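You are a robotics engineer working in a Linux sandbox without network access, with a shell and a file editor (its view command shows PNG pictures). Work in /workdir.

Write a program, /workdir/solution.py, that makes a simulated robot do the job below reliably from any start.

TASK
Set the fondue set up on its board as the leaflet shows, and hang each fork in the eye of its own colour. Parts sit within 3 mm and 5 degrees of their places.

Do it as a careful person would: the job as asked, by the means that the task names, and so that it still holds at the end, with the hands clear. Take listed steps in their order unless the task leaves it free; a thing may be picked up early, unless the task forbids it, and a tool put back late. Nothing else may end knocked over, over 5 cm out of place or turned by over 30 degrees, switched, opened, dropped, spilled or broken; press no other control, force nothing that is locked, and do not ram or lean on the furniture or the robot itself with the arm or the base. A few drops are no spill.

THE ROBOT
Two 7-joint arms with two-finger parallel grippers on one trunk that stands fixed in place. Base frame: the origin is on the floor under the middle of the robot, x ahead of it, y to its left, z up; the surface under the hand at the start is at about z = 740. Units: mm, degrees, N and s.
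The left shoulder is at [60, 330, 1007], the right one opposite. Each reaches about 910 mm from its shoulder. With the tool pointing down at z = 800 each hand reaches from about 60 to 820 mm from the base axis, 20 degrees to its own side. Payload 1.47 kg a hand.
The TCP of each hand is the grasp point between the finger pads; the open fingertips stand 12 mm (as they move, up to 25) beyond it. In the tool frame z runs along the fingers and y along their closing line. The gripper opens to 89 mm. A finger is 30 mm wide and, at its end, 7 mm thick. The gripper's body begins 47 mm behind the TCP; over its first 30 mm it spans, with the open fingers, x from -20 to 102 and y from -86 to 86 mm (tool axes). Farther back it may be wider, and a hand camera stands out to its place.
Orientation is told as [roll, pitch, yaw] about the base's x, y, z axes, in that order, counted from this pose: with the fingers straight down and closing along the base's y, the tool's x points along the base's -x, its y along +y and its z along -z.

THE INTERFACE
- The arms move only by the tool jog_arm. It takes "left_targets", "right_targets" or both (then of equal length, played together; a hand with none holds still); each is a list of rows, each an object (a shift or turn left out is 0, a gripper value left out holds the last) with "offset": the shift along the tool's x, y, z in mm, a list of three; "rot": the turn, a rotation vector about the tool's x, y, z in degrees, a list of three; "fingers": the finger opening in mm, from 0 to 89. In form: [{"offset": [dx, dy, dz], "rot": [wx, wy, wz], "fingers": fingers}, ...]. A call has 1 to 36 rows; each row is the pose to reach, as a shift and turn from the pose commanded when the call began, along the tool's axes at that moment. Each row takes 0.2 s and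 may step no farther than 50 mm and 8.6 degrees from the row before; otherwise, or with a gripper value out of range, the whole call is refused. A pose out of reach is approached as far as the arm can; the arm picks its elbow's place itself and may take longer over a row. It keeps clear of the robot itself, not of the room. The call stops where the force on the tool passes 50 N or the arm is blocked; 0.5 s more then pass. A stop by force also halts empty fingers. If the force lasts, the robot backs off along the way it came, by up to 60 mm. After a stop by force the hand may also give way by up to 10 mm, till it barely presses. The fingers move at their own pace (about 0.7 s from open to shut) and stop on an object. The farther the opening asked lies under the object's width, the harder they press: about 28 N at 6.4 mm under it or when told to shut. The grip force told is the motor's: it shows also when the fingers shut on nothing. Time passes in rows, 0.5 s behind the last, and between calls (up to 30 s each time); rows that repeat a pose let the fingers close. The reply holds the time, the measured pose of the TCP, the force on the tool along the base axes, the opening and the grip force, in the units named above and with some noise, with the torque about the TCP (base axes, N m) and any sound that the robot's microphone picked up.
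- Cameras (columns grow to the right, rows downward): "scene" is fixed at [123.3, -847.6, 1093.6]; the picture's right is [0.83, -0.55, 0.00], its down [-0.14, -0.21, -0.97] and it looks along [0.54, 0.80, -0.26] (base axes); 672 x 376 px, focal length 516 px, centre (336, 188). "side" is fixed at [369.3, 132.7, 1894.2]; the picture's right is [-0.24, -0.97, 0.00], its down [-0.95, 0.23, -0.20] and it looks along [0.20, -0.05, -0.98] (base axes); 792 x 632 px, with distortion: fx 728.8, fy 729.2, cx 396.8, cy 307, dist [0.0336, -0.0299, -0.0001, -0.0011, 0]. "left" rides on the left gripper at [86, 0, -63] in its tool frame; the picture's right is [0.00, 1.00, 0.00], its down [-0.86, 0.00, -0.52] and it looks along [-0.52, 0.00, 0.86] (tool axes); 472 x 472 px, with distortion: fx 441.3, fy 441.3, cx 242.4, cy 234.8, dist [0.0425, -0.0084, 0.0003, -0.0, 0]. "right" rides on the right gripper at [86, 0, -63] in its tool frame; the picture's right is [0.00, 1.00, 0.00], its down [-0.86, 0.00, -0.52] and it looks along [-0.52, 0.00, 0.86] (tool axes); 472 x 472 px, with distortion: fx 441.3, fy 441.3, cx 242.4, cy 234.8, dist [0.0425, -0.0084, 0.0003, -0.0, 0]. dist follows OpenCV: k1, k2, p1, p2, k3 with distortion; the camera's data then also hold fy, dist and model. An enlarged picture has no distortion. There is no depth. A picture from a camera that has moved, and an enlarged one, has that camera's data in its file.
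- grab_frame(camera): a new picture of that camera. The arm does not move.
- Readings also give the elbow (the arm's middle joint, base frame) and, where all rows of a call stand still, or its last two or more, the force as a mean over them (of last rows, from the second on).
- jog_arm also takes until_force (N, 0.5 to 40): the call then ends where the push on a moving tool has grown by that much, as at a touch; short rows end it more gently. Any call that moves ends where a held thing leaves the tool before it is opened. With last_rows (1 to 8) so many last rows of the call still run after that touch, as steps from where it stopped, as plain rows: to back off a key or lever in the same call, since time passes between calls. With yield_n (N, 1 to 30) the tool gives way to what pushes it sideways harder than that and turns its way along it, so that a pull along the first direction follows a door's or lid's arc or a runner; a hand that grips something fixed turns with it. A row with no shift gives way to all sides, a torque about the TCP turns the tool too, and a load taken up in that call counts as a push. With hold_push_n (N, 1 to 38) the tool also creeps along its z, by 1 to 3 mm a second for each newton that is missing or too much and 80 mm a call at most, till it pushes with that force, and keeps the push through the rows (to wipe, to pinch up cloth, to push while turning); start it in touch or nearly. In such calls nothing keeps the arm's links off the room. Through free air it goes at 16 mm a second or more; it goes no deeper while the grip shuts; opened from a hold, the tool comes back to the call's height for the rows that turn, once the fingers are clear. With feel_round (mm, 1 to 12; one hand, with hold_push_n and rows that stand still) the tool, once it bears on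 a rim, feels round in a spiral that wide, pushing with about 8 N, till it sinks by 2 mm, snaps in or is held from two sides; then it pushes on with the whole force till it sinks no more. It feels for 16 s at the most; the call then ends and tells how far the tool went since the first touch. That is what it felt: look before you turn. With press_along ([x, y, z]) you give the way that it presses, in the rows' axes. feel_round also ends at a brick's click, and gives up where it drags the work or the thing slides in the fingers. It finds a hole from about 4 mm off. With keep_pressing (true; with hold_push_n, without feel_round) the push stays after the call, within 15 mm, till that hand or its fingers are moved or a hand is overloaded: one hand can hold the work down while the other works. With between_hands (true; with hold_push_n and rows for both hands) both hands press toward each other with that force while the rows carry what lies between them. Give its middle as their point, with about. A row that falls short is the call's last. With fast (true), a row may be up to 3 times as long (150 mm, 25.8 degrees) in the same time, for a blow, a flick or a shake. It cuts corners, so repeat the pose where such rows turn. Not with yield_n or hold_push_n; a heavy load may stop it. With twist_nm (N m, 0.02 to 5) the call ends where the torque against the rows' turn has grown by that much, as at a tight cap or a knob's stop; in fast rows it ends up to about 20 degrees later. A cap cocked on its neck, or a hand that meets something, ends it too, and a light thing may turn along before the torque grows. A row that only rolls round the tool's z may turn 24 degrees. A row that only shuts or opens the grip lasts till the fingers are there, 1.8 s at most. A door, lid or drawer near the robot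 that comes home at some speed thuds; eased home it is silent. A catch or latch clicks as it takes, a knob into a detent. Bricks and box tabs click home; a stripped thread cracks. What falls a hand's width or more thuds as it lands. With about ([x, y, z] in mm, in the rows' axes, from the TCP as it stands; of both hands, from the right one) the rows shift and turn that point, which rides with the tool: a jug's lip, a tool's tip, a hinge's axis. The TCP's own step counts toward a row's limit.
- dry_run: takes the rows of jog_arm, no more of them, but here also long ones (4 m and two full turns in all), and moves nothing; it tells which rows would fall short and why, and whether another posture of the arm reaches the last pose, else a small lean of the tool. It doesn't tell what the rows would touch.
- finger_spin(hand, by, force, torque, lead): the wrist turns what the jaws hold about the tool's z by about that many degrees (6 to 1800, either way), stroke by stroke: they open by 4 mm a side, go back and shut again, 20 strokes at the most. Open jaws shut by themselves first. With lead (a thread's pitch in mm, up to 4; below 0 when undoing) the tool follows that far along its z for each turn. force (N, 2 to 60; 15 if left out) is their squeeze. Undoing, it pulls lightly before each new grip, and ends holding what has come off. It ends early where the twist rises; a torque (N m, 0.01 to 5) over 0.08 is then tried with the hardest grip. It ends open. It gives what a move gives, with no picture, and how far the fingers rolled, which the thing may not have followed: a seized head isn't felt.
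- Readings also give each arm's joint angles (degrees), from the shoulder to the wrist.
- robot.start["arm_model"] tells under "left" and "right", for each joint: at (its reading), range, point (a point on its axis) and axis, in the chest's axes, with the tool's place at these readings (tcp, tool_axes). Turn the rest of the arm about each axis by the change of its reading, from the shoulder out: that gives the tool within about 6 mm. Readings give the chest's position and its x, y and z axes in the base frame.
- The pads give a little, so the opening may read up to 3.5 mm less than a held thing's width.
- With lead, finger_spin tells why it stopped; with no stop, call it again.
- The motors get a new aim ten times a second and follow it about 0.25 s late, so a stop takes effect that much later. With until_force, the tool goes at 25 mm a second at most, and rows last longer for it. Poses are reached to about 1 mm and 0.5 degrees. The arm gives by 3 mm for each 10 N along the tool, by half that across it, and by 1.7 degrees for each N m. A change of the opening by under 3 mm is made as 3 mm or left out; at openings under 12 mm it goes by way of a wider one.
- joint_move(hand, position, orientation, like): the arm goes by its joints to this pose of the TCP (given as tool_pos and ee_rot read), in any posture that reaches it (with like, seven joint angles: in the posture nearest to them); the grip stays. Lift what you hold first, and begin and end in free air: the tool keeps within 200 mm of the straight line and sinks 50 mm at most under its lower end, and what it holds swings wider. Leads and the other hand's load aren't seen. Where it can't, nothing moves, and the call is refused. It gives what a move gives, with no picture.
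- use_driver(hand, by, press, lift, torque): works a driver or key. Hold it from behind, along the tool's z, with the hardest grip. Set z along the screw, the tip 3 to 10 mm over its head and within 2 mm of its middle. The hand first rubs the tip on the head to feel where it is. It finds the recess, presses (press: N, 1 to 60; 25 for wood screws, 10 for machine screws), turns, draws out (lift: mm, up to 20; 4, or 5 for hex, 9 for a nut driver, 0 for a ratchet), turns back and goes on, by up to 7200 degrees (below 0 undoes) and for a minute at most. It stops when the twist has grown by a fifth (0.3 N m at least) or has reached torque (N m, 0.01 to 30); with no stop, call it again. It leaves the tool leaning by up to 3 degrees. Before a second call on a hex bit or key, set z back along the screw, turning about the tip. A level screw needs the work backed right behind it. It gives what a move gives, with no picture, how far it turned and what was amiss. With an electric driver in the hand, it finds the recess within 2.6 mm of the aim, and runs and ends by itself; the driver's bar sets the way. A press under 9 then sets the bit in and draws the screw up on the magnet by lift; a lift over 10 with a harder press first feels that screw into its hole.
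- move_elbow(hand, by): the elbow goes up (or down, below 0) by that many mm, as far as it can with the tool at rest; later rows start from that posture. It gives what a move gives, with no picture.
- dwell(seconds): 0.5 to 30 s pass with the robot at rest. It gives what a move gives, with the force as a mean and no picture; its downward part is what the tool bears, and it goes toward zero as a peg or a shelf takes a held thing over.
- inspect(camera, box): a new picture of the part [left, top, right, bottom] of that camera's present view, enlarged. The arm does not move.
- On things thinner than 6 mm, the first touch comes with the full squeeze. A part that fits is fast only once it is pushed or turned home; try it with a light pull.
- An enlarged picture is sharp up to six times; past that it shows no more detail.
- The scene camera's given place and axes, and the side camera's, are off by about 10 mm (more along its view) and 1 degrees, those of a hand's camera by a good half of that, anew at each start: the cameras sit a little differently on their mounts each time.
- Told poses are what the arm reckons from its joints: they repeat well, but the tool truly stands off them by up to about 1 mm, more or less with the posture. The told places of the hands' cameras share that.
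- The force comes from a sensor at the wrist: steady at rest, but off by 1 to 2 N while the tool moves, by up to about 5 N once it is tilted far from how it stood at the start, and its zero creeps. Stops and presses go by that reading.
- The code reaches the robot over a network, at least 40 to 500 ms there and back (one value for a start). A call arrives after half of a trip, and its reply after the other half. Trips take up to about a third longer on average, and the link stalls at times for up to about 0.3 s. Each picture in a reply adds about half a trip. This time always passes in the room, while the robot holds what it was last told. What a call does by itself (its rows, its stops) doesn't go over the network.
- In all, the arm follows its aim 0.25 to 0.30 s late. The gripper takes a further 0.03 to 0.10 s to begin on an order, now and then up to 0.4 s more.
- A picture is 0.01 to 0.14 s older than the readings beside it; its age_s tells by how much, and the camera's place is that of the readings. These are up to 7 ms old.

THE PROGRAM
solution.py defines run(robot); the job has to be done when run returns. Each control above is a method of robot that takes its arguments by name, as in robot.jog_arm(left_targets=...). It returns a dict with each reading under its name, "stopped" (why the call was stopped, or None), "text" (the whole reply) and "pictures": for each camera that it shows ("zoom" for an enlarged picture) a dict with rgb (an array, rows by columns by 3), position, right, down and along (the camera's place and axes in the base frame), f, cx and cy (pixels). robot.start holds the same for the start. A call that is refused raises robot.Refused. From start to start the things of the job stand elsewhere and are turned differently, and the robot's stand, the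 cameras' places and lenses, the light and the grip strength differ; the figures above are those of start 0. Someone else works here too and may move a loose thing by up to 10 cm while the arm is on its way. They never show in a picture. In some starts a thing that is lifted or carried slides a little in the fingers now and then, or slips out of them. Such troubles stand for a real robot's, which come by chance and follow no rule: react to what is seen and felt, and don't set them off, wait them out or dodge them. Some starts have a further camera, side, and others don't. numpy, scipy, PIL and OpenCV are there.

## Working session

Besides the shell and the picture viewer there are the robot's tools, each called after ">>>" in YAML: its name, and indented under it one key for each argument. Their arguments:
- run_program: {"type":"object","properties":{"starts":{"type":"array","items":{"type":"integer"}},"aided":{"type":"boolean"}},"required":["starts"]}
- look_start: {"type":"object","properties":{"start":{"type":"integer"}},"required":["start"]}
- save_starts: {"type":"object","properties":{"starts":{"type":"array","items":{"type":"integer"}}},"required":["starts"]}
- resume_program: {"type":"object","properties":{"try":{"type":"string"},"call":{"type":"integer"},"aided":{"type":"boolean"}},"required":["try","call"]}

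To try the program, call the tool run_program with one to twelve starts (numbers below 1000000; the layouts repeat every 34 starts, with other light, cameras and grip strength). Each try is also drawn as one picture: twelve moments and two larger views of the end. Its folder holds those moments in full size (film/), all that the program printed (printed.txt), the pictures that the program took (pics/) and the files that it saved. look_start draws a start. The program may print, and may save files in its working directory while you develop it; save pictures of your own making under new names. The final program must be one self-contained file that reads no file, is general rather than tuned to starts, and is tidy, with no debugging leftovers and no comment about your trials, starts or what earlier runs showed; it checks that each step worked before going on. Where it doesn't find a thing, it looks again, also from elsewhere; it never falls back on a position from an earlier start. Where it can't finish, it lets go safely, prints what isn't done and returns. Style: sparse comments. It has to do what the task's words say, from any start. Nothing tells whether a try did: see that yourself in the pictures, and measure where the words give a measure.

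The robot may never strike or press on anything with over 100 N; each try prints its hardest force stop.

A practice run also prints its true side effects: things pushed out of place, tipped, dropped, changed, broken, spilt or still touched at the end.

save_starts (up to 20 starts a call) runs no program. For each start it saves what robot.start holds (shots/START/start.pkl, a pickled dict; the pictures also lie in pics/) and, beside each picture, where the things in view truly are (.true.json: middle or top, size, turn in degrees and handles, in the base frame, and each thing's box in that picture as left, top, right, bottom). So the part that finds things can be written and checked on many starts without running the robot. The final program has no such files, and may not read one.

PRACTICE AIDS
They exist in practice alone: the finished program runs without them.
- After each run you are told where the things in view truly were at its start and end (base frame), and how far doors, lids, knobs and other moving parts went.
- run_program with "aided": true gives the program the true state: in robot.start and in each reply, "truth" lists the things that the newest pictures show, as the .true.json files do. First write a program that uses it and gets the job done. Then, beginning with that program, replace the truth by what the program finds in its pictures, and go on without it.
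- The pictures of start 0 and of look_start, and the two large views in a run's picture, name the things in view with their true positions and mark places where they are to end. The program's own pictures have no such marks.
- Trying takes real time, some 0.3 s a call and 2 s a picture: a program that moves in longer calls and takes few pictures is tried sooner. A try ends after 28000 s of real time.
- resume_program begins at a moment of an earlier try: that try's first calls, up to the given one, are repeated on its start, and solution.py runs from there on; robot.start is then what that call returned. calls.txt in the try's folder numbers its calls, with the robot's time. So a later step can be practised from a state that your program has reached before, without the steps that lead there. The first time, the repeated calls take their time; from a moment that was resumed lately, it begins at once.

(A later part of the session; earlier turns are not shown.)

```bash
cd /workdir; cat src/a_base.py src/b_arm.py
```

```text
"""Sets up the fondue set on its board and hangs each fork in the eye of its colour.

Lengths are in mm and angles in degrees. Poses are 4 x 4 matrices in the base frame.
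"""
import itertools
from contextlib import suppress
from copy import copy
from dataclasses import dataclass, field, replace
from functools import cache, cached_property, partial

import cv2
import numpy as np
from scipy.optimize import least_squares
from scipy.spatial.transform import Rotation

TABLE = 740.0


class Setback(Exception):
    """A step did not work; it may be tried again."""


class OutOfReach(Setback):
    """An arm does not get where it should; it has not touched anything."""


class DeadEnd(Setback):
    """Trying again is unlikely to help."""


# ---------------------------------------------------------------- poses

def frame(position=(0, 0, 0), rotation=None):
    pose = np.eye(4)
    pose[:3, 3] = position
    if rotation is not None:
        pose[:3, :3] = rotation
    return pose


def shift(x=0.0, y=0.0, z=0.0):
    return frame((x, y, z))


def turn(axis, angle):
    c, s = np.cos(np.radians(angle)), np.sin(np.radians(angle))
    i, j = {"x": (1, 2), "y": (2, 0), "z": (0, 1)}[axis]
    pose = np.eye(4)
    pose[i, i], pose[i, j], pose[j, i], pose[j, j] = c, -s, s, c
    return pose


def nudge(sixes):
    """The pose for a shift and a rotation vector, or a stack of poses for a stack of them."""
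    poses = np.tile(np.eye(4), sixes.shape[:-1] + (1, 1))
    poses[..., :3, :3] = Rotation.from_rotvec(sixes[..., 3:], degrees=True).as_matrix()
    poses[..., :3, 3] = sixes[..., :3]
    return poses


def as_six(pose):
    return np.r_[pose[:3, 3], Rotation.from_matrix(pose[:3, :3]).as_rotvec(degrees=True)]


def standing(x, y, z, yaw=0.0):
    return shift(x, y, z) @ turn("z", yaw)


def pointing(bearing, tilt):
    """Fingers down, then tilted towards the bearing; the camera is on that side."""
    return turn("z", bearing) @ turn("y", -tilt) @ turn("x", 180)


def at_height(pose, z):
    return shift(z=z - pose[2, 3]) @ pose


def inverse(pose):
    return np.linalg.inv(pose)


def apply(pose, points):
    return np.asarray(points, float) @ np.swapaxes(pose[..., :3, :3], -1, -2) + pose[..., None, :3, 3]


def yaw_of(pose):
    return np.degrees(np.arctan2(-pose[0, 1], pose[1, 1]))


def lean_of(pose):
    return np.degrees(np.arccos(np.clip(pose[2, 2], -1, 1)))


def lies(pose):
    return lean_of(pose) > 40


def unrolled(pose):
    """The pose turned about its own z so that its x points as far up as it can."""
    return pose @ turn("z", np.degrees(np.arctan2(pose[2, 1], pose[2, 0])))


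def wrap(angle, period=360.0):
    return (angle + period / 2) % period - period / 2


def length(vectors):
    return np.linalg.norm(vectors, axis=-1)


def unit(vectors):
    return vectors / (length(vectors)[..., None] + 1e-9)


def apart(a, b):
    six = as_six(inverse(a) @ b)
    return length(six[:3]), length(six[3:])


def offset(a, b):
    """Level distance between two poses."""
    return length(a[:2, 3] - b[:2, 3])


def between(a, b, shares):
    """Poses on the straight way from a to b; both may be stacks of poses."""
    shares = np.asarray(shares, float)[:, None]
    spin = Rotation.from_matrix(np.swapaxes(a[..., :3, :3], -1, -2) @ b[..., :3, :3]).as_rotvec()
    spins = spin[..., None, :] * shares
    poses = np.zeros(spins.shape[:-1] + (4, 4))
    turns = Rotation.from_rotvec(spins.reshape(-1, 3)).as_matrix().reshape(spins.shape + (3,))
    poses[..., :3, :3] = a[..., None, :3, :3] @ turns
    poses[..., 3] = a[..., None, :, 3] + (b - a)[..., None, :, 3] * shares
    return poses


# ---------------------------------------------------------------- arms

FINGERS_DOWN = np.diag([-1.0, 1.0, -1.0])
AMPLE = 30.0  # a margin beyond this earns a plan nothing more
FINGER_BALLS = 12


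def fingertip(opening):
    """How far the fingertips stand beyond the TCP."""
    return np.interp(opening, (0, 12, 30, 47, 60, 75, 89), (24.1, 24.8, 24.4, 23.1, 20.8, 17.1, 12.4))


def tool_balls(opening):
    """Balls (x, y, z, radius) that cover the gripper; the fingers' come first."""
    tip, half = fingertip(opening), opening / 2
    finger = ((11.5, 3.5, 4, 4), (8, 7, 21, 8), (6, 11, 42, 11))
    balls = [(i * x, j * (half + y), tip - z, r) for x, y, z, r in finger for i in (1, -1) for j in (1, -1)]
    balls += [(0, j * (30 + 0.42 * opening), -62, 21) for j in (1, -1)]
    balls += [(0, 0, -68, 22), (0, 28, -105, 38), (0, -28, -105, 38), (-42, 0, -100, 30),
              (88, 0, -66, 22), (56, 0, -98, 16), (0, 0, -165, 48), (0, 0, -240, 52)]
    return np.array(balls)


def prism(pose, top, radius=0.0, half=(0.0, 0.0), lean=0.0):
    """An obstacle that rises from the table: a rounded rectangle, which may lean along its x."""
    return np.array([pose[0, 3], pose[1, 3], np.radians(yaw_of(pose)), *half, radius, top, lean])


def rod(a, b, radius, top):
    way = (b - a)[:2]
    return np.array([*(a + b)[:2] / 2, np.arctan2(way[1], way[0]), length(way) / 2, 0, radius, top, 0])


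def grown(obstacles, wider, higher=0.0):
    return [obstacle + (0, 0, 0, 0, 0, wider, higher, 0) for obstacle in obstacles]


def room_gaps(centres, radii, obstacles):
    x, y, z = np.moveaxis(centres.astype(np.float32), -1, 0)
    gaps = np.full(x.shape, 500, np.float32)
    for cx, cy, yaw, half_x, half_y, radius, top, lean in np.float32(obstacles):
        c, s, dx, dy = np.cos(yaw), np.sin(yaw), x - cx, y - cy
        u = np.abs(c * dx + s * dy - lean * (np.minimum(z, top) - TABLE)) - half_x
        v = np.abs(c * dy - s * dx) - half_y
        side = np.hypot(np.maximum(u, 0), np.maximum(v, 0)) - radius
        gaps = np.minimum(gaps, np.hypot(np.maximum(side, 0), np.maximum(z - top, 0)))
    return gaps - radii


def tool_gap(poses, opening, obstacles):
    """Clearance of the gripper. The fingers are meant to come near things, and so count less."""
    balls = tool_balls(opening)
    centres = apply(poses, balls[:, :3])
    gaps = room_gaps(centres, balls[:, 3], obstacles)
    body = np.minimum(gaps, centres[..., 2] - balls[:, 3] - TABLE)[..., FINGER_BALLS:]
    return np.minimum(4 * gaps[..., :FINGER_BALLS].min(-1), 1.5 * body.min(-1))


def segment_gaps(points, a, b):
    along = np.clip(((points - a) * (b - a)).sum(-1) / ((b - a) ** 2).sum(-1), 0, 1)
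    return length(points - a - along[..., None] * (b - a))


class Chain:
    """The joints of one arm; every method takes a batch of postures (radians)."""

    def __init__(self, model, chest):
        self.zero = np.radians(model["at"])
        self.low, self.high = np.radians(model["range"]).T
        self.points = apply(chest, model["point"])
        self.axes = unit(np.array(model["axis"]) @ chest[:3, :3].T)
        self.tool = chest @ frame(model["tcp"], Rotation.from_matrix(np.transpose(model["tool_axes"])).as_matrix())
        self.skews = [np.cross(np.eye(3), axis) for axis in self.axes]

    def forward(self, q):
        spin, move = np.tile(np.eye(3), (len(q), 1, 1)), np.zeros((len(q), 3))
        axes, joints = np.zeros((2, len(q), 7, 3))
        for i, skew in enumerate(self.skews):
            axes[:, i], joints[:, i] = spin @ self.axes[i], spin @ self.points[i] + move
            angle = (q[:, i] - self.zero[i])[:, None, None]
            spin = spin @ (np.eye(3) + np.sin(angle) * skew + (1 - np.cos(angle)) * (skew @ skew))
            move = joints[:, i] - spin @ self.points[i]
        poses = np.tile(np.eye(4), (len(q), 1, 1))
        poses[:, :3, :3], poses[:, :3, 3] = spin @ self.tool[:3, :3], spin @ self.tool[:3, 3] + move
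        jacobians = np.concatenate([np.cross(axes, poses[:, None, :3, 3] - joints) / 1000, axes], 2)
        return poses, np.swapaxes(jacobians, 1, 2), joints

    def solve(self, q, goals, steps):
        """Least joint motion towards the goals, which is also how the arm follows rows."""
        for _ in range(steps):
            poses, jac, _ = self.forward(q)
            spins = goals[..., :3, :3] @ np.swapaxes(poses[:, :3, :3], 1, 2)
            error = np.c_[(goals[..., :3, 3] - poses[:, :3, 3]) / 1000, Rotation.from_matrix(spins).as_rotvec()]
            back = np.swapaxes(jac, 1, 2)
            step = (back @ np.linalg.solve(jac @ back + 1e-5 * np.eye(6), error[..., None]))[..., 0]
            q = np.clip(q + step / np.maximum(1, np.abs(step).max(1, keepdims=True) / 0.5), self.low, self.high)
        return q, length(error) < 2e-3

    def limb_balls(self, joints):
        elbow, wrist = joints[:, 3:4], joints[:, 4:5]
        shares = np.array([0, 0.3, 0.55, 0.8, 1])[:, None]
        return elbow + (wrist - elbow) * shares, np.array([62, 70, 60, 45, 50.0])

    def own_gap(self, poses, joints, balls):
        """Clearance of the wrist, the gripper and its load from the rest of this arm."""
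        limbs, radii = self.limb_balls(joints)
        centres = np.concatenate([apply(poses, balls[:, :3]), limbs[:, 3:]], 1)
        radii = np.r_[balls[:, 3], radii[3:]]
        shoulder = joints[:, :1]
        foot = segment_gaps(centres, shoulder - (0, 0, 300), shoulder) - radii - 68
        upper = segment_gaps(centres, shoulder, joints[:, 2:3]) - radii - 55
        fore = segment_gaps(centres, joints[:, 3:4], joints[:, 4:5]) - radii - 42
        fore = fore[:, :-2][:, balls[:, 2] > -150]
        return np.minimum(np.minimum(foot, upper).min(1), fore.min(1))

    def margin(self, q, opening, obstacles):
        poses, jac, joints = self.forward(q)
        limits = np.degrees(np.minimum(q - self.low, self.high - q).min(1))
        ease = np.sqrt(np.abs(np.linalg.eigvalsh(jac @ np.swapaxes(jac, 1, 2))[:, 0]))
        limbs, radii = self.limb_balls(joints)
        room = room_gaps(limbs, radii, obstacles).min(1)
        above = (limbs[..., 2] - radii).min(1) - TABLE - 80
        own = self.own_gap(poses, joints, tool_balls(opening))
        return np.min([2.5 * limits, 450 * ease, room - 10, above, own], 0)


@dataclass
class Plan:
    hand: "Hand"
    choice: object
    posture: np.ndarray
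    margin: float = 0.0
    score: float = 0.0


class Hand:
    """One arm with its gripper and camera."""

    def __init__(self, robot, readings, name):
        self.robot, self.readings, self.name = robot, readings, name
        self.side = 1 if name == "left" else -1
        chest = frame(readings["chest position"], np.transpose(readings["chest axes"]))
        self.chain = Chain(readings["arm_model"][name], chest)
        self.shoulder = self.chain.points[0]
        self.aim = self.pose
        self.opening = self.gap
        self.width = 0.0  # of what it is meant to hold
        self.mount = np.eye(4)
        self.balance = np.ones(3, np.float32)
        self.other = None

    @property
    def pose(self):
        spin = Rotation.from_euler("xyz", self.readings[f"{self.name}_ee_rot"], degrees=True).as_matrix()
        return frame(self.readings[f"{self.name}_tool_pos"], spin @ FINGERS_DOWN)

    @property
    def posture(self):
        return np.radians(self.readings[f"{self.name}_joint angles"])

    @property
    def gap(self):
        return self.readings[f"{self.name}_finger_gap"]

    @property
    def busy(self):
        return self.opening == 0

    @property
    def pinches(self):
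        return self.busy and self.gap > 1.5

    @property
    def holds(self):
        return self.pinches and abs(self.gap - self.width) < 4.5

    def bearing(self, pose):
        return np.degrees(np.arctan2(pose[1, 3] - self.shoulder[1], pose[0, 3] - self.shoulder[0]))

    def call(self, control, **arguments):
        try:
            reply = getattr(self.robot, control)(**arguments)
        except self.robot.Refused as refusal:
            raise Setback(f"{control} was refused: {refusal}") from None
        self.readings.update({key: value for key, value in reply.items() if key.startswith(("left_", "right_"))})
        return reply

    def follow(self, poses, **options):
        """Runs through the poses; gives why it stopped, or None."""
        size = 36 if options else 22
        for first in range(0, len(poses), size):
            batch = poses[first:first + size]
            sixes = [as_six(inverse(self.aim) @ pose) for pose in batch]
            rows = [{"offset": six[:3].tolist(), "rot": six[3:].tolist()} for six in sixes]
            stopped = self.call("jog_arm", **{f"{self.name}_targets": rows}, **options)["stopped"]
            self.aim = batch[-1]
            if stopped:
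                self.aim = self.pose
                return stopped
        return None

    def move(self, *goals, pace=40.0):
        """Straight moves through free air."""
        poses = [self.aim]
        for goal in goals:
            distance, angle = apart(poses[-1], goal)
            count = int(1.3 * max(distance / pace, angle / min(8, pace / 4))) + 1
            shares = np.arange(1, count + 1) / count
            poses += list(between(poses[-1], goal, shares - 0.045 * np.sin(2 * np.pi * shares)))
        stopped = self.follow(poses[1:] + [poses[-1]] * 2)
        distance, angle = apart(self.pose, goals[-1])
        if stopped:
            raise Setback(stopped)
        if distance > 6 or angle > 3:
            self.aim = self.pose
            raise OutOfReach(f"the {self.name} hand fell short by {distance:.0f} mm and {angle:.0f} degrees")
        self.aim = between(self.aim, self.pose, [0.3])[0]

    def feel(self, goal, force, pace=2.0):
        """A slow straight move that ends at a touch; tells whether it touched."""
        distance, angle = apart(self.aim, goal)
        count = int(max(distance / pace, angle / 2)) + 1
        poses = list(between(self.aim, goal, np.arange(1, count + 1) / count))
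        return self.follow(poses + [goal] * 2, until_force=force) is not None

    def look(self, box=None):
        if box is None:
            return View(self.call("grab_frame", camera=self.name)["pictures"][self.name], self)
        return View(self.call("inspect", camera=self.name, box=box)["pictures"]["zoom"], self)

    def fingers(self, opening):
        self.opening = float(np.clip(opening, 0, 89))
        self.call("jog_arm", **{f"{self.name}_targets": [{"fingers": self.opening}]})

    def seeds(self, goals):
        """Postures from which to search for each goal: the elbow swung both ways, the wrist both ways."""
        bearings = np.arctan2(goals[:, 1, 3] - self.shoulder[1], goals[:, 0, 3] - self.shoulder[0])
        rolls = bearings - np.arctan2(goals[:, 1, 0], goals[:, 0, 0])
        shapes = [(-0.9 * swing, -0.2, swing, 1.9, flip, 1.1 if flip == 0 else -0.8, flip)
                  for swing in (0, 0.6, -0.6, 1.3, -1.3) for flip in (0, 2.6, -2.6)]
        q = np.tile(shapes, (len(goals), 1, 1))
        q[..., 0] += bearings[:, None]
        q[..., 6] = wrap(q[..., 6] + rolls[:, None], 2 * np.pi)
        return np.concatenate([np.clip(q, self.chain.low, self.chain.high),
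                               np.tile(self.posture, (len(goals), 1, 1))], 1)

    def rate(self, paths, opening, obstacles):
        """For each path of poses: the best posture to begin with, and the least margin along it."""
        seeds = self.seeds(paths[:, 0])
        owner = np.repeat(np.arange(len(paths)), seeds.shape[1])
        first, reached = self.chain.solve(seeds.reshape(-1, 7), paths[owner, 0], 16)
        q, margins = first.copy(), np.where(reached, AMPLE, -1.0)
        for step in range(paths.shape[1]):
            live = margins > 0
            if not live.any():
                break
            q[live], reached = self.chain.solve(q[live], paths[owner[live], step], 4)
            here = np.where(reached, self.chain.margin(q[live], opening, obstacles), -1)
            margins[live] = np.minimum(margins[live], here)
        detour = length(first - self.posture) + 2 * np.abs(first[:, 2]) + np.abs(first[:, 4])
        best = (margins - 0.8 * detour).reshape(len(paths), -1).argmax(1) + np.arange(len(paths)) * seeds.shape[1]
        return first[best], margins[best], 0.8 * detour[best]

    def way_gap(self, q, load, obstacles, brink):
        poses, _, joints = self.chain.forward(q)
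        balls = np.vstack([tool_balls(max(self.opening, self.gap)), load])
        limbs, radii = self.chain.limb_balls(joints)
        centres, radii = np.concatenate([apply(poses, balls[:, :3]), limbs], 1), np.r_[balls[:, 3], radii]
        room = np.minimum(room_gaps(centres, radii, obstacles), centres[..., 2] - radii - TABLE - 60)
        headroom = np.maximum(1330 - centres[..., 2], 620 - centres[..., 0]) + 60 - radii
        other = (length(centres[:, :, None] - self.other.balls()[:, :3]) - self.other.balls()[:, 3]).min(2) - radii
        over = apply(poses, load[:, :3])[..., 0].min(1, initial=1000) - brink
        return np.min([*np.min([room, headroom, other], 2), over, self.chain.own_gap(poses, joints, balls) + 20], 0)

    def balls(self):
        poses, _, joints = self.chain.forward(self.posture[None])
        tool, (limbs, radii) = tool_balls(89)[FINGER_BALLS - 4:], self.chain.limb_balls(joints)
        return np.vstack([np.c_[apply(poses[0], tool[:, :3]), tool[:, 3]], np.c_[limbs[0], radii],
                          np.r_[self.shoulder, 80], np.r_[joints[0, :3:2].mean(0), 70]])

    def prisms(self):
        """What the other arm has to keep out of; an arm that is not busy will make way."""
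        limbs = [prism(shift(x, y), z + radius, radius) for x, y, z, radius in self.balls()] if self.busy else []
        return limbs + [prism(frame(self.shoulder), self.shoulder[2] + 200, 110)]

    def way_up(self, q, *surroundings):
        """How far the tool has to rise from this posture to be in free air, and the posture there."""
        lifts = np.arange(0, 161, 20)
        goals = np.array([shift(z=lift) for lift in lifts]) @ self.chain.forward(q[None])[0]
        postures, reached = self.chain.solve(np.tile(q, (len(lifts), 1)), goals, 8)
        merits = np.minimum(self.way_gap(postures, *surroundings), 35) - lifts / 20
        best = (merits - 1000 * ~reached).argmax()
        return lifts[best], postures[best]

    def travel(self, goal, obstacles, load=np.zeros((0, 4)), brink=0.0):
        """Goes by the joints, round the obstacles, to a posture or the free air over it; loads stay over the table."""
        lift = self.way_up(self.posture, load, obstacles, brink)[0]
        if lift:
            with suppress(OutOfReach):
                self.move(shift(z=lift) @ self.aim)
        start, goal, shares = self.posture, self.way_up(goal, load, obstacles, brink)[1], np.linspace(0, 1, 13)[:, None]
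        wanted = min(40, self.way_gap(np.array([start, goal]), load, obstacles, brink).min() - 4)
        random = np.random.default_rng(0)
        routes = []
        for spread in (0, 0.25, 0.5, 0.8):
            vias = (start + goal) / 2 + spread * random.normal(size=(90 if spread else 1, 7))
            vias = np.clip(vias, self.chain.low + 0.1, self.chain.high - 0.1)[:, None]
            ways = np.concatenate([start + (vias - start) * shares, vias + (goal - vias) * shares[1:]], 1)
            gaps = self.way_gap(ways.reshape(-1, 7), load, obstacles, brink).reshape(len(ways), -1).min(1)
            lengths = length(np.diff(ways, axis=1)).sum(1)
            routes += [(min(gap, wanted), -far, way) for gap, far, way in zip(gaps, lengths, ways)]
            gap, _, way = max(routes, key=lambda route: route[:2])
            if gap >= wanted:
                break
        if gap < min(15, wanted):
            raise OutOfReach(f"the {self.name} arm has no free way")
        self.hop(way)

    def hop(self, way):
        poses = self.chain.forward(way)[0]
        line = np.linspace(0, 1, len(way))[:, None]
        straight = np.abs(way - way[0] - (way[-1] - way[0]) * line).max() < 0.03
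        bulge = segment_gaps(poses[:, :3, 3], poses[0, :3, 3], poses[-1, :3, 3] + 0.01).max()
        sag = min(poses[0, 2, 3], poses[-1, 2, 3]) - poses[:, 2, 3].min()
        if len(way) < 3 or (straight and bulge < 90 and sag < 25):
            angles = Rotation.from_matrix(poses[-1, :3, :3] @ FINGERS_DOWN).as_euler("xyz", degrees=True)
            try:
                stopped = self.call("joint_move", hand=self.name, position=poses[-1, :3, 3].tolist(),
                                    orientation=angles.tolist(), like=np.degrees(way[-1]).tolist())["stopped"]
            except Setback:
                if len(way) < 3:
                    return self.move(poses[-1])
            else:
                self.aim = self.pose if stopped else poses[-1]
                if stopped:
                    raise Setback(stopped)
                return
        self.hop(way[:len(way) // 2 + 1])
        self.hop(way[len(way) // 2:])


def worth(margin):
    return np.minimum(margin, AMPLE) - 2 * np.maximum(0, 10 - margin)


def choose(options, steps, opening, obstacles):
    """The best plan among options (cost, hand, choice, key poses); None if none will do."""
    best = None
    for hand in dict.fromkeys(option[1] for option in options):
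        own = [option for option in options if option[1] is hand]
        keys = np.array([option[3] for option in own])
        stretch = length(apply(keys, [(0, 0, -247)])[..., 0, :] - hand.shoulder).max(1)
        near = np.flatnonzero(stretch < 712)
        if not len(near):
            continue
        keys = keys[near]
        legs = [between(keys[:, i], keys[:, i + 1], np.arange(1, n + 1) / n) for i, n in enumerate(steps)]
        paths = np.concatenate([keys[:, :1]] + legs, 1)
        around = obstacles + hand.other.prisms()
        gaps = tool_gap(paths, opening, around).min(1)
        costs = np.array([own[i][0] for i in near])
        hopes = worth(gaps) + worth((716 - stretch[near]) * 1.2) - costs
        order = [i for i in np.argsort(-hopes, kind="stable") if gaps[i] > 2]
        for first in range(0, min(len(order), 320), 40):
            batch = order[first:first + 40]
            if best and best.score + 6 >= hopes[batch[0]]:
                break
            postures, margins, detours = hand.rate(paths[batch], opening, around)
            for i, posture, margin, detour in zip(batch, postures, margins, detours):
                score = worth(gaps[i]) + worth(margin) - costs[i] - detour
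                if margin > 2 and (best is None or score > best.score):
                    best = Plan(hand, own[near[i]][2], posture, min(margin, gaps[i]), score)
    return best
```

```bash
cd /workdir; cat src/c_vision.py src/d_shapes.py
```

```text
# ---------------------------------------------------------------- vision

CAMERA = shift(86, 0, -63) @ turn("y", -31.11) @ turn("z", 90)
UNSEEN = 0.3  # the score of an edge point that a picture does not show


def ramp(values, zero, one):
    return np.clip((values - zero) / (one - zero), 0, 1)


def sample(image, pixels, mode=cv2.INTER_LINEAR):
    flat = np.float32(pixels).reshape(-1, 2)
    padded = np.resize(flat, (-(-len(flat) // 512) * 512 or 512, 2)).reshape(-1, 512, 2)
    values = cv2.remap(image, padded, None, mode, borderMode=cv2.BORDER_REPLICATE)
    return values.reshape(-1, *image.shape[2:])[:len(flat)].reshape(*pixels.shape[:-1], *image.shape[2:])


def circle(radius, z, count, x=0.0, y=0.0):
    angles = 2 * np.pi * (np.arange(count) + 0.5) / count
    return np.c_[x + radius * np.cos(angles), y + radius * np.sin(angles), np.full(count, z)]


def segment(a, b, count):
    return np.array(a) + np.subtract(b, a) * ((np.arange(count) + 0.5) / count)[:, None]


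def flanks(core, along, radius, eye):
    """The two outlines of a round rod with these points and directions of its core."""
    across = np.cross(along, eye - core)
    share = radius / np.maximum(length(across), radius)[:, None]
    front = core + radius * share * np.cross(unit(across), along)
    return [front + side * radius * np.sqrt(1 - share ** 2) * unit(across) for side in (1, -1)]


@dataclass
class Shape:
    """What a thing looks like, in its own frame."""

    rims: list = field(default_factory=list)  # (radius, z, x, y) of circles about z
    lines: list = field(default_factory=list)  # (from, to)
    tubes: list = field(default_factory=list)  # (inner, outer, low, high, x, y) of solids that hide things
    walls: list = field(default_factory=list)  # (radius, from, to) of cylinders, which are seen in profile
    paint: list = field(default_factory=list)  # (colour, points); the first patch is centred, and leads a search
    reach: float = 0.0  # how far out the features lie that show its turn; 0 if it is round
    period: float = 360.0
    contrast: float = 1.0  # the share of its edges that can be expected to show

    @cached_property
    def bare(self):
        """The same without the table round it."""
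        return replace(self, paint=[patch for patch in self.paint if patch[0] != "table"])

    def joined(self, other, pose):
        """The edges of this shape with those of another that stands upright at the pose."""
        def at(middle):
            return apply(pose, [(*(middle or (0, 0)), 0)])[0, :2]

        up = pose[2, 3]
        return Shape(
            self.rims + [(radius, z + up, *at(middle)) for radius, z, *middle in other.rims],
            self.lines + [apply(pose, line) for line in other.lines],
            self.tubes + [(a, b, low + up, high + up, *at(middle)) for a, b, low, high, *middle in other.tubes],
            self.walls + [(radius, *apply(pose, ends)) for radius, *ends in other.walls],
            reach=self.reach)

    def hides(self, points, eye):
        behind = np.zeros(len(points), bool)
        rays = eye - points
        rise = np.where(np.abs(rays[:, 2]) < 1e-6, 1e-6, rays[:, 2])
        for inner, outer, low, high, *middle in self.tubes:
            ends = np.clip((np.array([[low + 0.3], [high - 0.3]]) - points[:, 2]) / rise, 0, 1)
            near, far = ends.min(0), ends.max(0)
            start, step = points[:, :2] - (middle or (0, 0)), rays[:, :2]
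            closest = np.clip(-(start * step).sum(1) / ((step ** 2).sum(1) + 1e-9), near, far)
            radii = [length(start + step * share[:, None]) for share in (closest, near, far)]
            behind |= (far > near) & (radii[0] < outer - 0.15) & (np.maximum(radii[1], radii[2]) > inner + 0.15)
        return behind

    def outline(self, eye, spacing):
        """Points on the edges that are seen from the eye, and the edges' directions there."""
        lines, points, tangents = list(self.lines), [], []
        for radius, z, *middle in self.rims:
            count = int(np.clip(2 * np.pi * radius / spacing, 12, 120))
            points.append(circle(radius, z, count, *middle))
            tangents.append(np.cross((0, 0, 1), circle(1, 0, count)))
        for radius, *ends in self.walls:
            lines += flanks(np.array(ends), unit(np.subtract(*ends)), radius, eye)
        for a, b in lines:
            way = np.subtract(b, a)
            seen = length(np.cross(way, unit(eye - a)))
            points.append(segment(a, b, int(np.clip(seen / spacing, 1, 30))))
            tangents.append(np.tile(unit(way), (len(points[-1]), 1)))
        points, tangents = np.vstack(points), np.vstack(tangents)
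        visible = ~self.hides(points, eye)
        return points[visible], tangents[visible]


@dataclass
class Balls:
    """An arm, as something that is in the way of a camera."""

    balls: np.ndarray

    def hides(self, points, eye):
        return (segment_gaps(self.balls[:, None, :3], points, eye) < self.balls[:, 3:]).any(0)


def hidden(points, camera, others):
    """Which points the others, each a (shape, pose), hide from the camera."""
    masks = [other.hides(apply(inverse(pose), points), (inverse(pose) @ camera)[:3, 3]) for other, pose in others]
    return np.any(masks + [np.zeros(len(points), bool)], 0)


class View:
    """One picture of a hand's camera."""

    def __init__(self, picture, hand):
        axes = Rotation.from_matrix(np.transpose([picture[key] for key in ("right", "down", "along")]))
        self.hand, self.gap = hand, hand.gap
        self.tool = frame(hand.pose[:3, 3], axes.as_matrix() @ CAMERA[:3, :3].T)
        self.focus, self.centre = picture["f"], np.float32([picture["cx"], picture["cy"]]) - 0.5
        self.distortion = picture.get("dist", (0, 0))[:2]
        self.rgb = np.float32(picture["rgb"]) / 255
        self.size = np.float32(self.rgb.shape[1::-1])
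        self.lab = cv2.GaussianBlur(cv2.cvtColor(self.rgb, cv2.COLOR_RGB2Lab), (0, 0), 0.8)
        self.maps = {}

    @property
    def camera(self):
        return self.tool @ CAMERA @ self.hand.mount

    def pixels(self, points):
        """Pixels of points in the camera's frame."""
        flat = points[..., :2] / np.maximum(points[..., 2:], 1)
        square = np.minimum(flat[..., :1] ** 2 + flat[..., 1:] ** 2, 1)
        return flat * (self.focus * (1 + square * (self.distortion[0] + self.distortion[1] * square))) + self.centre

    def project(self, points):
        return self.pixels(apply(inverse(self.camera), points))

    def ground(self, pixels, z):
        rays = np.c_[(pixels - self.centre) / self.focus, np.ones(len(pixels))] @ self.camera[:3, :3].T
        return self.camera[:3, 3] + rays * (z - self.camera[2, 3]) / np.minimum(rays[:, 2:], -0.4)

    @property
    def middle(self):
        """The spot of the table in the middle of the picture."""
        return frame(self.ground(self.size[None] / 2, TABLE)[0])

    def grain(self, pose):
        """Millimetres to a pixel at this pose."""
        return length(pose[:3, 3] - self.camera[:3, 3]) / self.focus

    @property
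    def finger_depth(self):
        key = self.hand.mount.tobytes()
        if key not in self.maps:
            self.maps[key] = self.cast_fingers(CAMERA @ self.hand.mount)
        return self.maps[key]

    def cast_fingers(self, mount):
        grid = np.stack(np.meshgrid(*[np.arange(0, n, 2.0) for n in self.size]), -1)
        rays = np.dstack([(grid - self.centre) / self.focus, np.ones(grid.shape[:2])]) @ mount[:3, :3].T
        tip, half, depth = fingertip(self.gap), self.gap / 2, np.full(grid.shape[:2], 1e4, np.float32)
        for side, (thick, end) in itertools.product((1, -1), ((9, tip + 1), (15, tip - 12), (30, tip - 36))):
            corners = np.array([(-16, side * (half - 0.3), -50), (16.5, side * (half + thick), end)])
            hits = (corners[:, None, None] - mount[:3, 3]) / (rays + 1e-9)
            enter, leave = hits.min(0).max(-1), hits.max(0).min(-1)
            depth = np.where((enter < leave) & (enter < depth), np.float32(enter), depth)
        return cv2.erode(depth, np.ones((3, 3)))

    def shows(self, points, pixels):
        inside = (np.minimum(pixels, self.size - 1 - pixels).min(-1) > 3) & (points[..., 2] > 20)
        return inside & (points[..., 2] < sample(self.finger_depth, pixels / 2, cv2.INTER_NEAREST) + 1)

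    @cached_property
    def colours(self):
        rgb = cv2.GaussianBlur(self.rgb, (0, 0), 1) * self.hand.balance
        hue, purity, value = cv2.split(cv2.cvtColor(rgb, cv2.COLOR_RGB2HSV))
        value = value / np.percentile(value[:len(value) * 3 // 5], 60)

        def tint(middle, width, least, most=1.0):
            near = ramp(np.abs(wrap(hue - middle)), 1.4 * width, 0.8 * width) * ramp(value, 0.15, 0.3)
            return near * ramp(purity, least - 0.12, least + 0.05) * ramp(purity, most + 0.13, most)

        maps = {"red": tint(3, 12, 0.52), "yellow": tint(54, 10, 0.68), "green": tint(118, 24, 0.45),
                "blue": tint(216, 24, 0.3), "purple": tint(290, 35, 0.28), "wood": tint(28, 20, 0.33),
                "pale": tint(52, 15, 0.26, 0.55) * ramp(value, 0.5, 0.8), "table": tint(102, 32, 0.16, 0.4),
                "paper": ramp(purity, 0.3, 0.18) * ramp(value, 0.7, 0.95), "dark": ramp(value, 0.62, 0.42),
                "white": ramp(purity, 0.23, 0.16) * ramp(value, 0.85, 1.15)}
        maps["paper"] *= 1 - maps["table"]
        return {name: np.uint8(255 * values) for name, values in maps.items()}

    def edge_field(self, blur):
        """Edge directions as doubled angles, weighed by contrast."""
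        if blur not in self.maps:
            if blur:
                self.maps[blur] = cv2.GaussianBlur(self.edge_field(0), (0, 0), blur) * float(np.hypot(1, blur / 1.8))
            else:
                gx, gy = (cv2.Sobel(self.lab, -1, i, 1 - i, scale=1 / 8) for i in (1, 0))
                power = (gx * gx + gy * gy).sum(-1, keepdims=True) + 2.0 ** 2
                self.maps[0] = np.dstack([(gx * gx - gy * gy).sum(-1), 2 * (gx * gy).sum(-1)]) / power
        return self.maps[blur]

    def facing(self, shape, pose, spacing):
        """The shape's edge points that face this camera, in the shape's frame."""
        return shape.outline((inverse(pose) @ self.camera)[:3, 3], spacing * self.grain(pose))

    def outline(self, shape, pose, others=(), spacing=4.0):
        """The shape's edge points that this picture shows."""
        points, tangents = self.facing(shape, pose, spacing)
        seen = apply(inverse(self.camera) @ pose, points)
        keep = self.shows(seen, self.pixels(seen)) & ~hidden(apply(pose, points), self.camera, others)
        return points[keep], tangents[keep], keep.sum() / max(len(keep), 1)

    def normals(self, relative, points, tangents):
        seen = apply(relative, points)
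        pixels = self.pixels(seen)
        along = unit(self.pixels(seen + 0.2 * tangents @ np.swapaxes(relative[..., :3, :3], -1, -2)) - pixels)
        return seen, pixels, along[..., ::-1] * np.float32((-1, 1))

    def edge_score(self, poses, points, tangents, step=0.0):
        """For each pose: how well the points lie on edges of their own direction, within about the step."""
        if not len(points):
            return np.zeros(len(poses))
        seen, pixels, normal = self.normals(np.float32(inverse(self.camera) @ poses), points, tangents)
        values = sample(self.edge_field(round(0.5 * step / self.grain(poses[len(poses) // 2]))), pixels)
        x, y = normal[..., 0], normal[..., 1]
        agree = np.minimum(values[..., 0] * (x * x - y * y) + values[..., 1] * 2 * x * y, 1)
        return np.where(self.shows(seen, pixels), agree, UNSEEN).mean(-1)

    def evidence(self, shape, pose, others=(), step=0.25, par=UNSEEN):
        """How many edge points bear out the pose, less those that gainsay it; what it hides counts nothing."""
        points, tangents, _ = self.outline(shape, pose, others)
        return len(points) * (self.edge_score(pose[None], points, tangents, step)[0] - par)

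    def paint_scores(self, poses, paint):
        """For each pose and patch of paint: how many of its points have the colour, and how many are shown."""
        relative, hits, counts = np.float32(inverse(self.camera) @ poses), [], []
        for colour, points in paint:
            seen = np.float32(apply(relative, points))
            pixels = self.pixels(seen)
            shown = self.shows(seen, pixels)
            values = sample(self.colours[colour.split()[-1]], pixels) / np.float32(255)
            hits.append(((1 - values if colour.startswith("not") else values) * shown).mean(-1))
            counts.append(shown.mean(-1))
        return np.array(hits), np.array(counts)

    def edge_points(self, relative, points, tangents, window):
        """Where the nearest strong edges cross the points' normals: pixels, normals and weights."""
        _, pixels, normal = self.normals(relative, points, tangents)
        steps = np.arange(-window - 1, window + 1.01, 0.5)
        profiles = sample(self.lab, pixels[:, None] + normal[:, None] * steps[:, None], cv2.INTER_CUBIC)
        slope, steps = length(profiles[:, 2:] - profiles[:, :-2]), steps[2:-2]
        before, here, after = slope[:, :-2], slope[:, 1:-1], slope[:, 2:]
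        merit = np.sqrt(here) * ((here >= after) & (here > before)) * np.exp(-(steps / window) ** 2 * 1.5)
        pick = np.arange(len(points)), merit.argmax(1)
        bend = np.minimum(before[pick] - 2 * here[pick] + after[pick], -1e-6)
        moves = steps[pick[1]] + np.clip(0.25 * (before[pick] - after[pick]) / bend, -0.5, 0.5)
        return pixels + normal * moves[:, None], normal, (merit[pick] > 0) * ramp(here[pick], 1, 6)


def paint_score(views, poses, shape):
    hits, counts = np.sum([view.paint_scores(poses, shape.paint) for view in views], 0)
    return (hits / np.maximum(counts, 0.6)).mean(0)


def adjust(views, shape, arrange, spread, others=(), windows=(4, 2.5, 1.5)):
    """Fits numbers to the edges. arrange(numbers) gives the shape's pose and a correction of the camera."""
    numbers, spread = np.zeros(len(spread)), np.maximum(spread, 1e-4)
    for window in windows:
        pose, correction = arrange(numbers)
        matches = []
        for view in views:
            points, tangents, _ = view.outline(shape, pose, others)
            if len(points):
                relative = inverse(view.camera @ correction) @ pose
                matches.append((view, points, *view.edge_points(relative, points, tangents, window)))
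        if not matches:
            break

        def misses(trial):
            pose, correction = arrange(trial)
            return np.concatenate([((view.pixels(apply(inverse(view.camera @ correction) @ pose, points)) - goal)
                                    * normal).sum(1) for view, points, goal, normal, _ in matches])

        weights = np.concatenate([match[-1] for match in matches])
        for _ in range(4):
            miss = misses(numbers)
            slopes = np.transpose([misses(numbers + 0.01 * axis) - miss for axis in np.eye(len(spread))]) / 0.01
< truncated lines 292-329 >
..., shape, pose, span, spread, pivot=None, others=(), lever=None):
    """The best pose within the span of the given one, fitted as freely as the spread allows."""
    pivot = shift(*pose[:3, 3]) if pivot is None else pivot
    span = np.array(span, float)
    scale = np.r_[1, 1, 1, np.full(3, np.radians(1) * (lever or shape.reach or 1))]
    step = max(1.2 * view.grain(pose), (np.prod((2 * span * scale)[span > 0]) / 2500) ** (1 / max(1, (span > 0).sum())))
    while span.any():
        points, tangents, _ = view.outline(shape, pose, others)
        thin = max(1, len(points) // 90)
        counts = np.ceil(span * scale / step).astype(int)
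        sixes = np.array(list(itertools.product(*[np.linspace(-s, s, 2 * n + 1) for s, n in zip(span, counts)])))
        poses = swings(pivot, pose, sixes)
        scores = view.edge_score(poses, points[::thin], tangents[::thin], step)
        if shape.paint:
            scores = scores + 0.5 * paint_score([view], poses, shape)
        pose = poses[(scores - 0.03 * length(sixes / np.maximum(span, 1e-6))).argmax()]
        span, step = (span > 0) * 1.5 * step / scale * (step > 2.5 * view.grain(pose)), step / 3
    return judge(view, shape, refine([view], shape, pose, spread, pivot, others), others)


def level(shape, distance, angle, rise=0.0):
    return np.array([distance, distance, rise, 0, 0, angle if shape.reach else 0])


def search(view, shape, rest, count, taken=()):
    """Sightings of the shape anywhere outside the taken prisms; rest is how it would lie at x = y = 0."""
    height = apply(rest, shape.paint[0][1])[:, 2].mean()
    corners = view.ground(np.array([(0, 0), (0, 1), (1, 0), (1, 1)]) * view.size, height)[:, :2]
    low, high = corners.min(0), corners.max(0)
    step = max(2.0, np.sqrt(np.prod(high - low)) / 170)
    grid = np.stack(np.meshgrid(*[np.arange(a, b, step) for a, b in zip(low, high)]), -1).reshape(-1, 2)
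    grid = grid[room_gaps(np.c_[grid, np.full(len(grid), rest[2, 3] + 5)], 0, taken) > 3]
    places = np.tile(np.eye(4), (len(grid), 1, 1))
    places[:, :2, 3] = grid
    places = places[view.paint_scores(places @ rest, shape.paint[:1])[0][0] > 0.3]
    if not len(places):
        return []
    places = places[::len(places) // 6000 + 1]
    turns = np.array([turn("z", yaw) @ rest for yaw in np.arange(0, shape.period if shape.reach else 1, 12)])
    poses = (places[:, None] @ turns).reshape(-1, 4, 4)
    scores = np.concatenate([paint_score([view], poses[i:i + 8000], shape) for i in range(0, len(poses), 8000)])
    best = np.argsort(-scores)[:4000]
    points, tangents = shape.outline(apply(inverse(rest), [(0, 0, TABLE + 2000)])[0], 3.0)
    thin = max(1, len(points) // 60)
    poses = poses[best]
    scores = scores[best] + 0.7 * view.edge_score(poses, points[::thin], tangents[::thin], step)
    sightings = []
    while len(sightings) < count and scores.max() > 0.5:
        pose = poses[scores.argmax()]
        sightings.append(track(view, shape, pose, level(shape, 6, 8), level(shape, 5, 5)))
        alike = np.abs(poses[:, :3, :3] - pose[:3, :3]).max((1, 2)) < 0.7
        scores[(length(poses[:, :2, 3] - pose[:2, 3]) < 18) & alike] = 0
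    return sightings


def locate(views, shape, pose, centre, rise, others):
    """Fits a pose to views from several sides, free in all ways; rise is how far up the first view's ray it may be."""
    random, pivot = np.random.default_rng(0), shift(z=centre)
    ray = (views[0].camera - pose @ pivot)[:3, 3]
    poses = np.tile(pose, (9000, 1, 1))
    poses[:, :3, 3] += np.outer(rise * (random.exponential(size=len(poses)) - 0.3), ray / ray[2])
    for step, swing in ((7, 24), (5, 12), (3, 6), (1.5, 3)):
        sixes = random.normal(size=(len(poses), 6)) * np.repeat((step, swing), 3) * random.random((len(poses), 1))
        poses = poses @ pivot @ nudge(sixes) @ inverse(pivot)
        scores = 0.7 * paint_score(views, poses, shape) - np.maximum(0, TABLE + 3 - (poses @ pivot)[:, 2, 3]) / 20
        for view in views:
            points, tangents = view.facing(shape, pose, 5)
            thin = max(1, len(points) // 45)
            scores += view.edge_score(poses, points[::thin], tangents[::thin], step) / len(views)
        poses = np.repeat(poses[np.argsort(-scores)[:20]], 150, 0)
        pose = poses[0]
    return refine(views, shape, pose, (3, 3, 3, 3, 3, 3), pose @ pivot, others)


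def agreement(views, shape, pose, others=()):
    """How well all the pictures together bear out the shape at this pose."""
    outlines = [(view, *view.outline(shape, pose, others)) for view in views]
    shown = [(view.edge_score(pose[None], points, tangents, 3)[0], len(points), share)
             for view, points, tangents, share in outlines if share > 0.3]
    if not shown:
        return Sighting(pose, 0.0, 0.0, 0.0)
    edges, weights, shares = np.transpose(shown)
    paint = paint_score(views, pose[None], shape)[0]
    return Sighting(pose, np.average(edges, weights=weights) / shape.contrast, paint, shares.sum())


def best_painted(views, shape, pose, stages, least_x=0.0):
    """The level pose near this one whose paint agrees best, and how well; a stage is (spans, steps) in x, y and yaw."""
    for spans, steps in stages:
        grid = itertools.product(*[np.arange(-span, span + 1, step) for span, step in zip(spans, steps)])
        poses = swings(pose, pose, np.array([(x, y, 0, 0, 0, yaw) for x, y, yaw in grid], float))
        poses[:, 0, 3] = np.maximum(poses[:, 0, 3], least_x)
        scores = np.concatenate([paint_score(views, poses[i:i + 8000], shape) for i in range(0, len(poses), 8000)])
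        pose = poses[scores.argmax()]
    return pose, scores.max()


def viewpoint(target, attitude, distance):
    """The pose of a tool with this attitude that has the target in plain view of its camera."""
    return frame(target, attitude[:3, :3]) @ frame(-apply(CAMERA, [(0, -0.1 * distance, distance)])[0])


def white_balance(view):
    """Gains that give the table, which fills most of the view, its usual green."""
    middle = np.median(view.rgb[:280].reshape(-1, 3), 0)
    return np.float32(np.clip(np.array([0.86, 1, 0.72]) * middle[1] / middle, 0.8, 1.25))


def table_edge(views):
    """The x of the nearest line that lies mostly on the table."""
    lines = np.array([shift(x, 0, TABLE) for x in range(200, 480, 4)])
    paint = [("table", segment((0, -500, 0), (0, 500, 0), 50))]
    hits, counts = np.sum([view.paint_scores(lines, paint) for view in views], 0)[:, 0]
    return lines[np.argmax(hits > 0.5 * counts + 0.05), 0, 3]


def calibrate(views, shape, poses, guess):
    """The correction of the camera's mount and the shape's pose that agree with all views; also the misfit."""
    spread = np.array([8, 8, 8, 0.8, 0.8, 0.8, 20, 20, 3])
    points = [view.outline(shape, pose, spacing=12)[0] for view, pose in zip(views, poses)]
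    goals = [view.project(apply(pose, own)) for view, pose, own in zip(views, poses, points)]

    def arrange(numbers):
        return guess @ standing(numbers[6], numbers[7], 0, numbers[8]), nudge(numbers[:6])

    def misses(numbers):
        pose, correction = arrange(numbers)
        return np.concatenate([view.pixels(apply(inverse(view.camera @ correction) @ pose, own)) - goal
                               for view, own, goal in zip(views, points, goals)]).ravel()

    rough = least_squares(lambda x: np.r_[0.1 * misses(x), x / spread], np.zeros(9), diff_step=1e-3).x
    fine = adjust(views, shape, lambda x: arrange(rough + x), spread, windows=(4, 3, 2, 1.5, 1.5))
    return (*arrange(rough + fine), np.sqrt(np.mean(misses(rough) ** 2)))


def squint(views, distance):
    """A turn of the camera about what it sees at this distance that centres it between the open fingers."""
    asides = []
    for view in map(copy, views):
        view.maps = {view.hand.mount.tobytes(): np.full_like(view.finger_depth, 1e4)}
        pose = track(view, FINGERTIPS, view.tool, (4, 4, 4, 0, 0, 0), (4, 4, 4, 0, 0, 0)).pose
        asides.append((inverse(view.tool) @ pose)[1, 3])
    return shift(z=distance) @ turn("y", np.degrees(np.median(asides) / (distance - 130))) @ shift(z=-distance)

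# ---------------------------------------------------------------- the set

def spot(angle, radius, x=0.0):
    return x + radius * np.cos(np.radians(angle)), radius * np.sin(np.radians(angle))


def discs(z, *radii, count=8, at=(0, 0)):
    return np.vstack([circle(radius, z, count, *at) for radius in radii])


def upright(radius, low, high):
    return radius, (0, 0, low), (0, 0, high)


def polygon(corners):
    return list(zip(corners, np.roll(corners, 1, 0)))


FINGERTIPS = Shape(lines=[np.multiply(line, (1, side, 1)) for side in (1, -1) for line in (
    [(-10, 44.5, 9.9), (12.5, 44.5, 9.9)], [(12.6, 48, 12.4), (12.6, 52.5, 12.4)],
    [(-12.6, 44.5, 7.9), (-13.5, 44.5, -2.1)])])

# The board's frame lies on the table under the fork tree; x points away from the stove, y to the back.
STOVE_X = -162.0
BOARD_TOP = 20.0
SOCKETS = [spot(angle, 62, STOVE_X) for angle in (90, 210, 330)]
EYES = {colour: spot(60 * i, 36) for i, colour in enumerate(("red", "yellow", "green", "blue", "white", "purple"))}
EYE_TOP = 145.0
LUGS = [spot(angle, 62) for angle in (90, 210, 330)]
RACK = 21.0  # the height of the forks' axes as they are laid out

BOARD = Shape(
    rims=[(34.3, 25, STOVE_X, 0), (30, 26, STOVE_X, 0)]
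    + [(radius, 38, *at) for at in SOCKETS for radius in (11, 7.3)]
    + [(radius, EYE_TOP, *at) for at in EYES.values() for radius in (11.1, 5.2)],
    lines=polygon([(55, 85, 19), (55, -85, 19), (-255, -85, 19), (-255, 85, 19)]),
    tubes=[(0, 11, 20, 38, *at) for at in SOCKETS] + [(0, 11, 131, EYE_TOP, *at) for at in EYES.values()]
    + [(0, 26, 133, 143), (0, 6, 20, 133)],
    paint=[("dark", discs(EYE_TOP, 6, count=5))]
    + [(colour, discs(EYE_TOP, 8, count=5, at=at)) for colour, at in EYES.items()],
    reach=60)
BOARD_EDGES = replace(BOARD, paint=[])
BOWL = Shape(
    rims=[(29, 26), (26, 26), (29, 1)], tubes=[(25, 29, 0, 26), (0, 29, 0, 3)], walls=[upright(29, 1, 25)],
    paint=[("not table", discs(24, 6, 24)), ("wood", discs(24, 8, 20)), ("table", discs(8, 38, count=12))])
TIN = Shape(
    rims=[(23.5, 32), (20.4, 32), (23.5, 1)], tubes=[(0, 23.5, 0, 32)], walls=[upright(23.5, 1, 31)],
    paint=[("not table", discs(31, 6, 18)), ("blue", discs(28, 4, 12)), ("table", discs(10, 34, count=12))])
COVER = Shape(
    rims=[(28, 14), (13.7, 14), (29, 0.2)], tubes=[(13, 28.6, 0, 14)], walls=[upright(29, 1, 13)],
    paint=[("not table", discs(14, 17, 26)), ("wood", discs(14, 16.5, 26)), ("not wood", discs(7, 4)),
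           ("table", discs(5, 37, count=12))])
SNUFFER = Shape(
    rims=[(18.2, 9), (18.9, 6), (6.1, 24), (7.9, 22), (12, 1.4)], walls=[upright(7.9, 10, 22), upright(12, 1.5, 5.5)],
    tubes=[(0, 18.7, 5.8, 8.8), (0, 7.8, 8, 22.3), (0, 11.9, 1.3, 6.5)],
    paint=[("dark", discs(20, 2, 6)), ("not table", discs(8, 14)), ("table", discs(3, 27, count=12))])
LEG = Shape(
    rims=[(2.5, 80), (4, 78.3), (4, 70), (5.8, 70), (5.9, 1.2)], tubes=[(0, 5.8, 0, 70), (0, 3.9, 70, 78.3)],
    walls=[upright(5.9, 3, 69), upright(4, 71, 78)], paint=[("dark", np.vstack([discs(z, 4.7) for z in (15, 40, 66)]))])
LEG_LYING = replace(LEG, reach=60, paint=[
    ("dark", segment((0, 0, 30), (0, 0, 40), 3)), ("dark", segment((0, 0, 0), (0, 0, 68), 8)),
    ("not dark", np.vstack([segment((0, y, -10), (0, y, 80), 5) for y in (14, -14)] + [(0, 0, -9), (0, 0, 86)]))])
PIN = Shape(rims=[(2.5, 80)], walls=[upright(4, 71, 78)])
LEG_IN_BLOCK = Shape(
    rims=[(4, 78.3), (5.8, 70), (6.1, 20)], tubes=LEG.tubes, walls=[upright(5.9, 22, 69)],
    paint=[("dark", discs(45, 3)), ("dark", discs(27, 3)), ("not dark", discs(80, 1, count=4)),
           ("not dark", discs(45, 13, count=12)), ("pale", discs(21, 15, count=12))])
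RING = Shape(
    rims=[(54, 8), (54, 0), (43.9, 8), (40.5, 4), (40.5, 0)]
    + [(radius, z, *at) for at in LUGS for radius in (11.5, 4.9) for z in (0, 8)],
    tubes=[(44, 53.8, 0, 8.4), (40.7, 53.8, -0.4, 4.2)] + [(5.1, 11.3, -0.4, 8.4, *at) for at in LUGS],
    paint=[("dark", discs(8, 48, count=16)), ("dark", np.vstack([discs(8, 8, count=5, at=at) for at in LUGS])),
           ("not dark", discs(6, 30, 64, count=12))],
    reach=62, period=120)
SLAT_TOP = np.vstack([segment((-60, y, 0), (60, y, 0), 12) for y in (13, -13)])
SLAT = Shape(paint=[("pale", SLAT_TOP), ("not table", SLAT_TOP), ("not pale", SLAT_TOP * (1.25, 2, 1)),
                    ("not pale", np.array([(x, y, 0) for x in (66, -66) for y in (10, 0, -10)]))])
HANDLE = np.linspace((10.25, 70, 0, 50.2), (11.55, 124, 0, 56.8), 10)  # (radius, x, y, z) along the pot's handle
POT = Shape(
    rims=[(66.1, 66), (61.7, 65.5), (60, 19.5)],
    tubes=[(0, 59.3, 21, 65.5), (61.9, 65, 62, 66)] + [(0, r - 1.5, z - 6, z + 8, x, 0) for r, x, _, z in HANDLE[:-1]],
    walls=[((a[0] + b[0]) / 2, a[1:], b[1:]) for a, b in zip(HANDLE[::3], HANDLE[3::3])],
    paint=[("not table", discs(66, 25, 56)), ("table", discs(40, 88, count=12)),
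           ("red", np.vstack([HANDLE[1:-1, 1:] + (0, y, 4) for y in (4, -4)]))],
    reach=100)
GUARD = Shape(
    rims=[(68.1, 11.2), (39.5, 26), (36, 26)], tubes=[(36.3, 39.3, 10, 26), (36.3, 67.8, 10, 12)],
    paint=[("not table", discs(12, 46, 62)), ("table", discs(2, 78, count=12)), ("not wood", discs(12, 54))])


def octagon(width, z):
    return circle(width / 2 / np.cos(np.pi / 8), z, 8)


# A fork's frame lies in the middle of its handle; z points to the handle's end, the tines stand apart along y.
FORK_END = Shape(lines=polygon(octagon(11, 35)) + polygon(octagon(13, 34)))
FORK_BODY = Shape(
    lines=polygon(octagon(13, -34)) + list(zip(octagon(13, 34), octagon(13, -34)))
    + [((0, side * 3.3, -129), (0, side * 3, -150)) for side in (1, -1)],
    tubes=[(0, 6.6, -34, 34.3), (0, 7.4, 33.4, 35)], walls=[upright(1.8, -124, -35)])


def fork_shape(colour):
    return Shape(
        lines=FORK_END.lines + FORK_BODY.lines, tubes=FORK_BODY.tubes[:1], walls=FORK_BODY.walls,
        paint=[(colour, segment((0, 0, -7), (0, 0, 7), 3)), (colour, segment((0, 0, -34), (0, 0, 34), 6)),
               (f"not {colour}", np.vstack([segment((0, y, -36), (0, y, 36), 4) for y in (14, -14)]))],
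        reach=70)


# The rack under one fork, as (ends, radius, height): its plate, the bar under the handle, the comb.
RACK_PARTS = [([(0, 0, 10), (0, 0, -90)], 22, 6), ([(0, 8, 1), (0, -8, 1)], 16, 14.5),
              ([(0, 16, -93), (0, -16, -93)], 6, 23)]
SHAFT = Shape(walls=[upright(1.8, -110, -37)])
LEAFLET_LEAN = np.tan(np.radians(30))
LEAFLET = Shape(paint=[
    ("table", segment((-14, -200, 0), (-14, 200, 0), 16)),
    ("paper", segment((5, -205, 7), (5, 205, 7), 16)),
    ("paper", np.vstack([segment((0, y, 0), (100 * LEAFLET_LEAN, y, 100), 5) for y in (204, -204)])),
    ("table", np.vstack([segment((-10, y, 0), (30, y, 0), 4) for y in (235, -235)]))])
```

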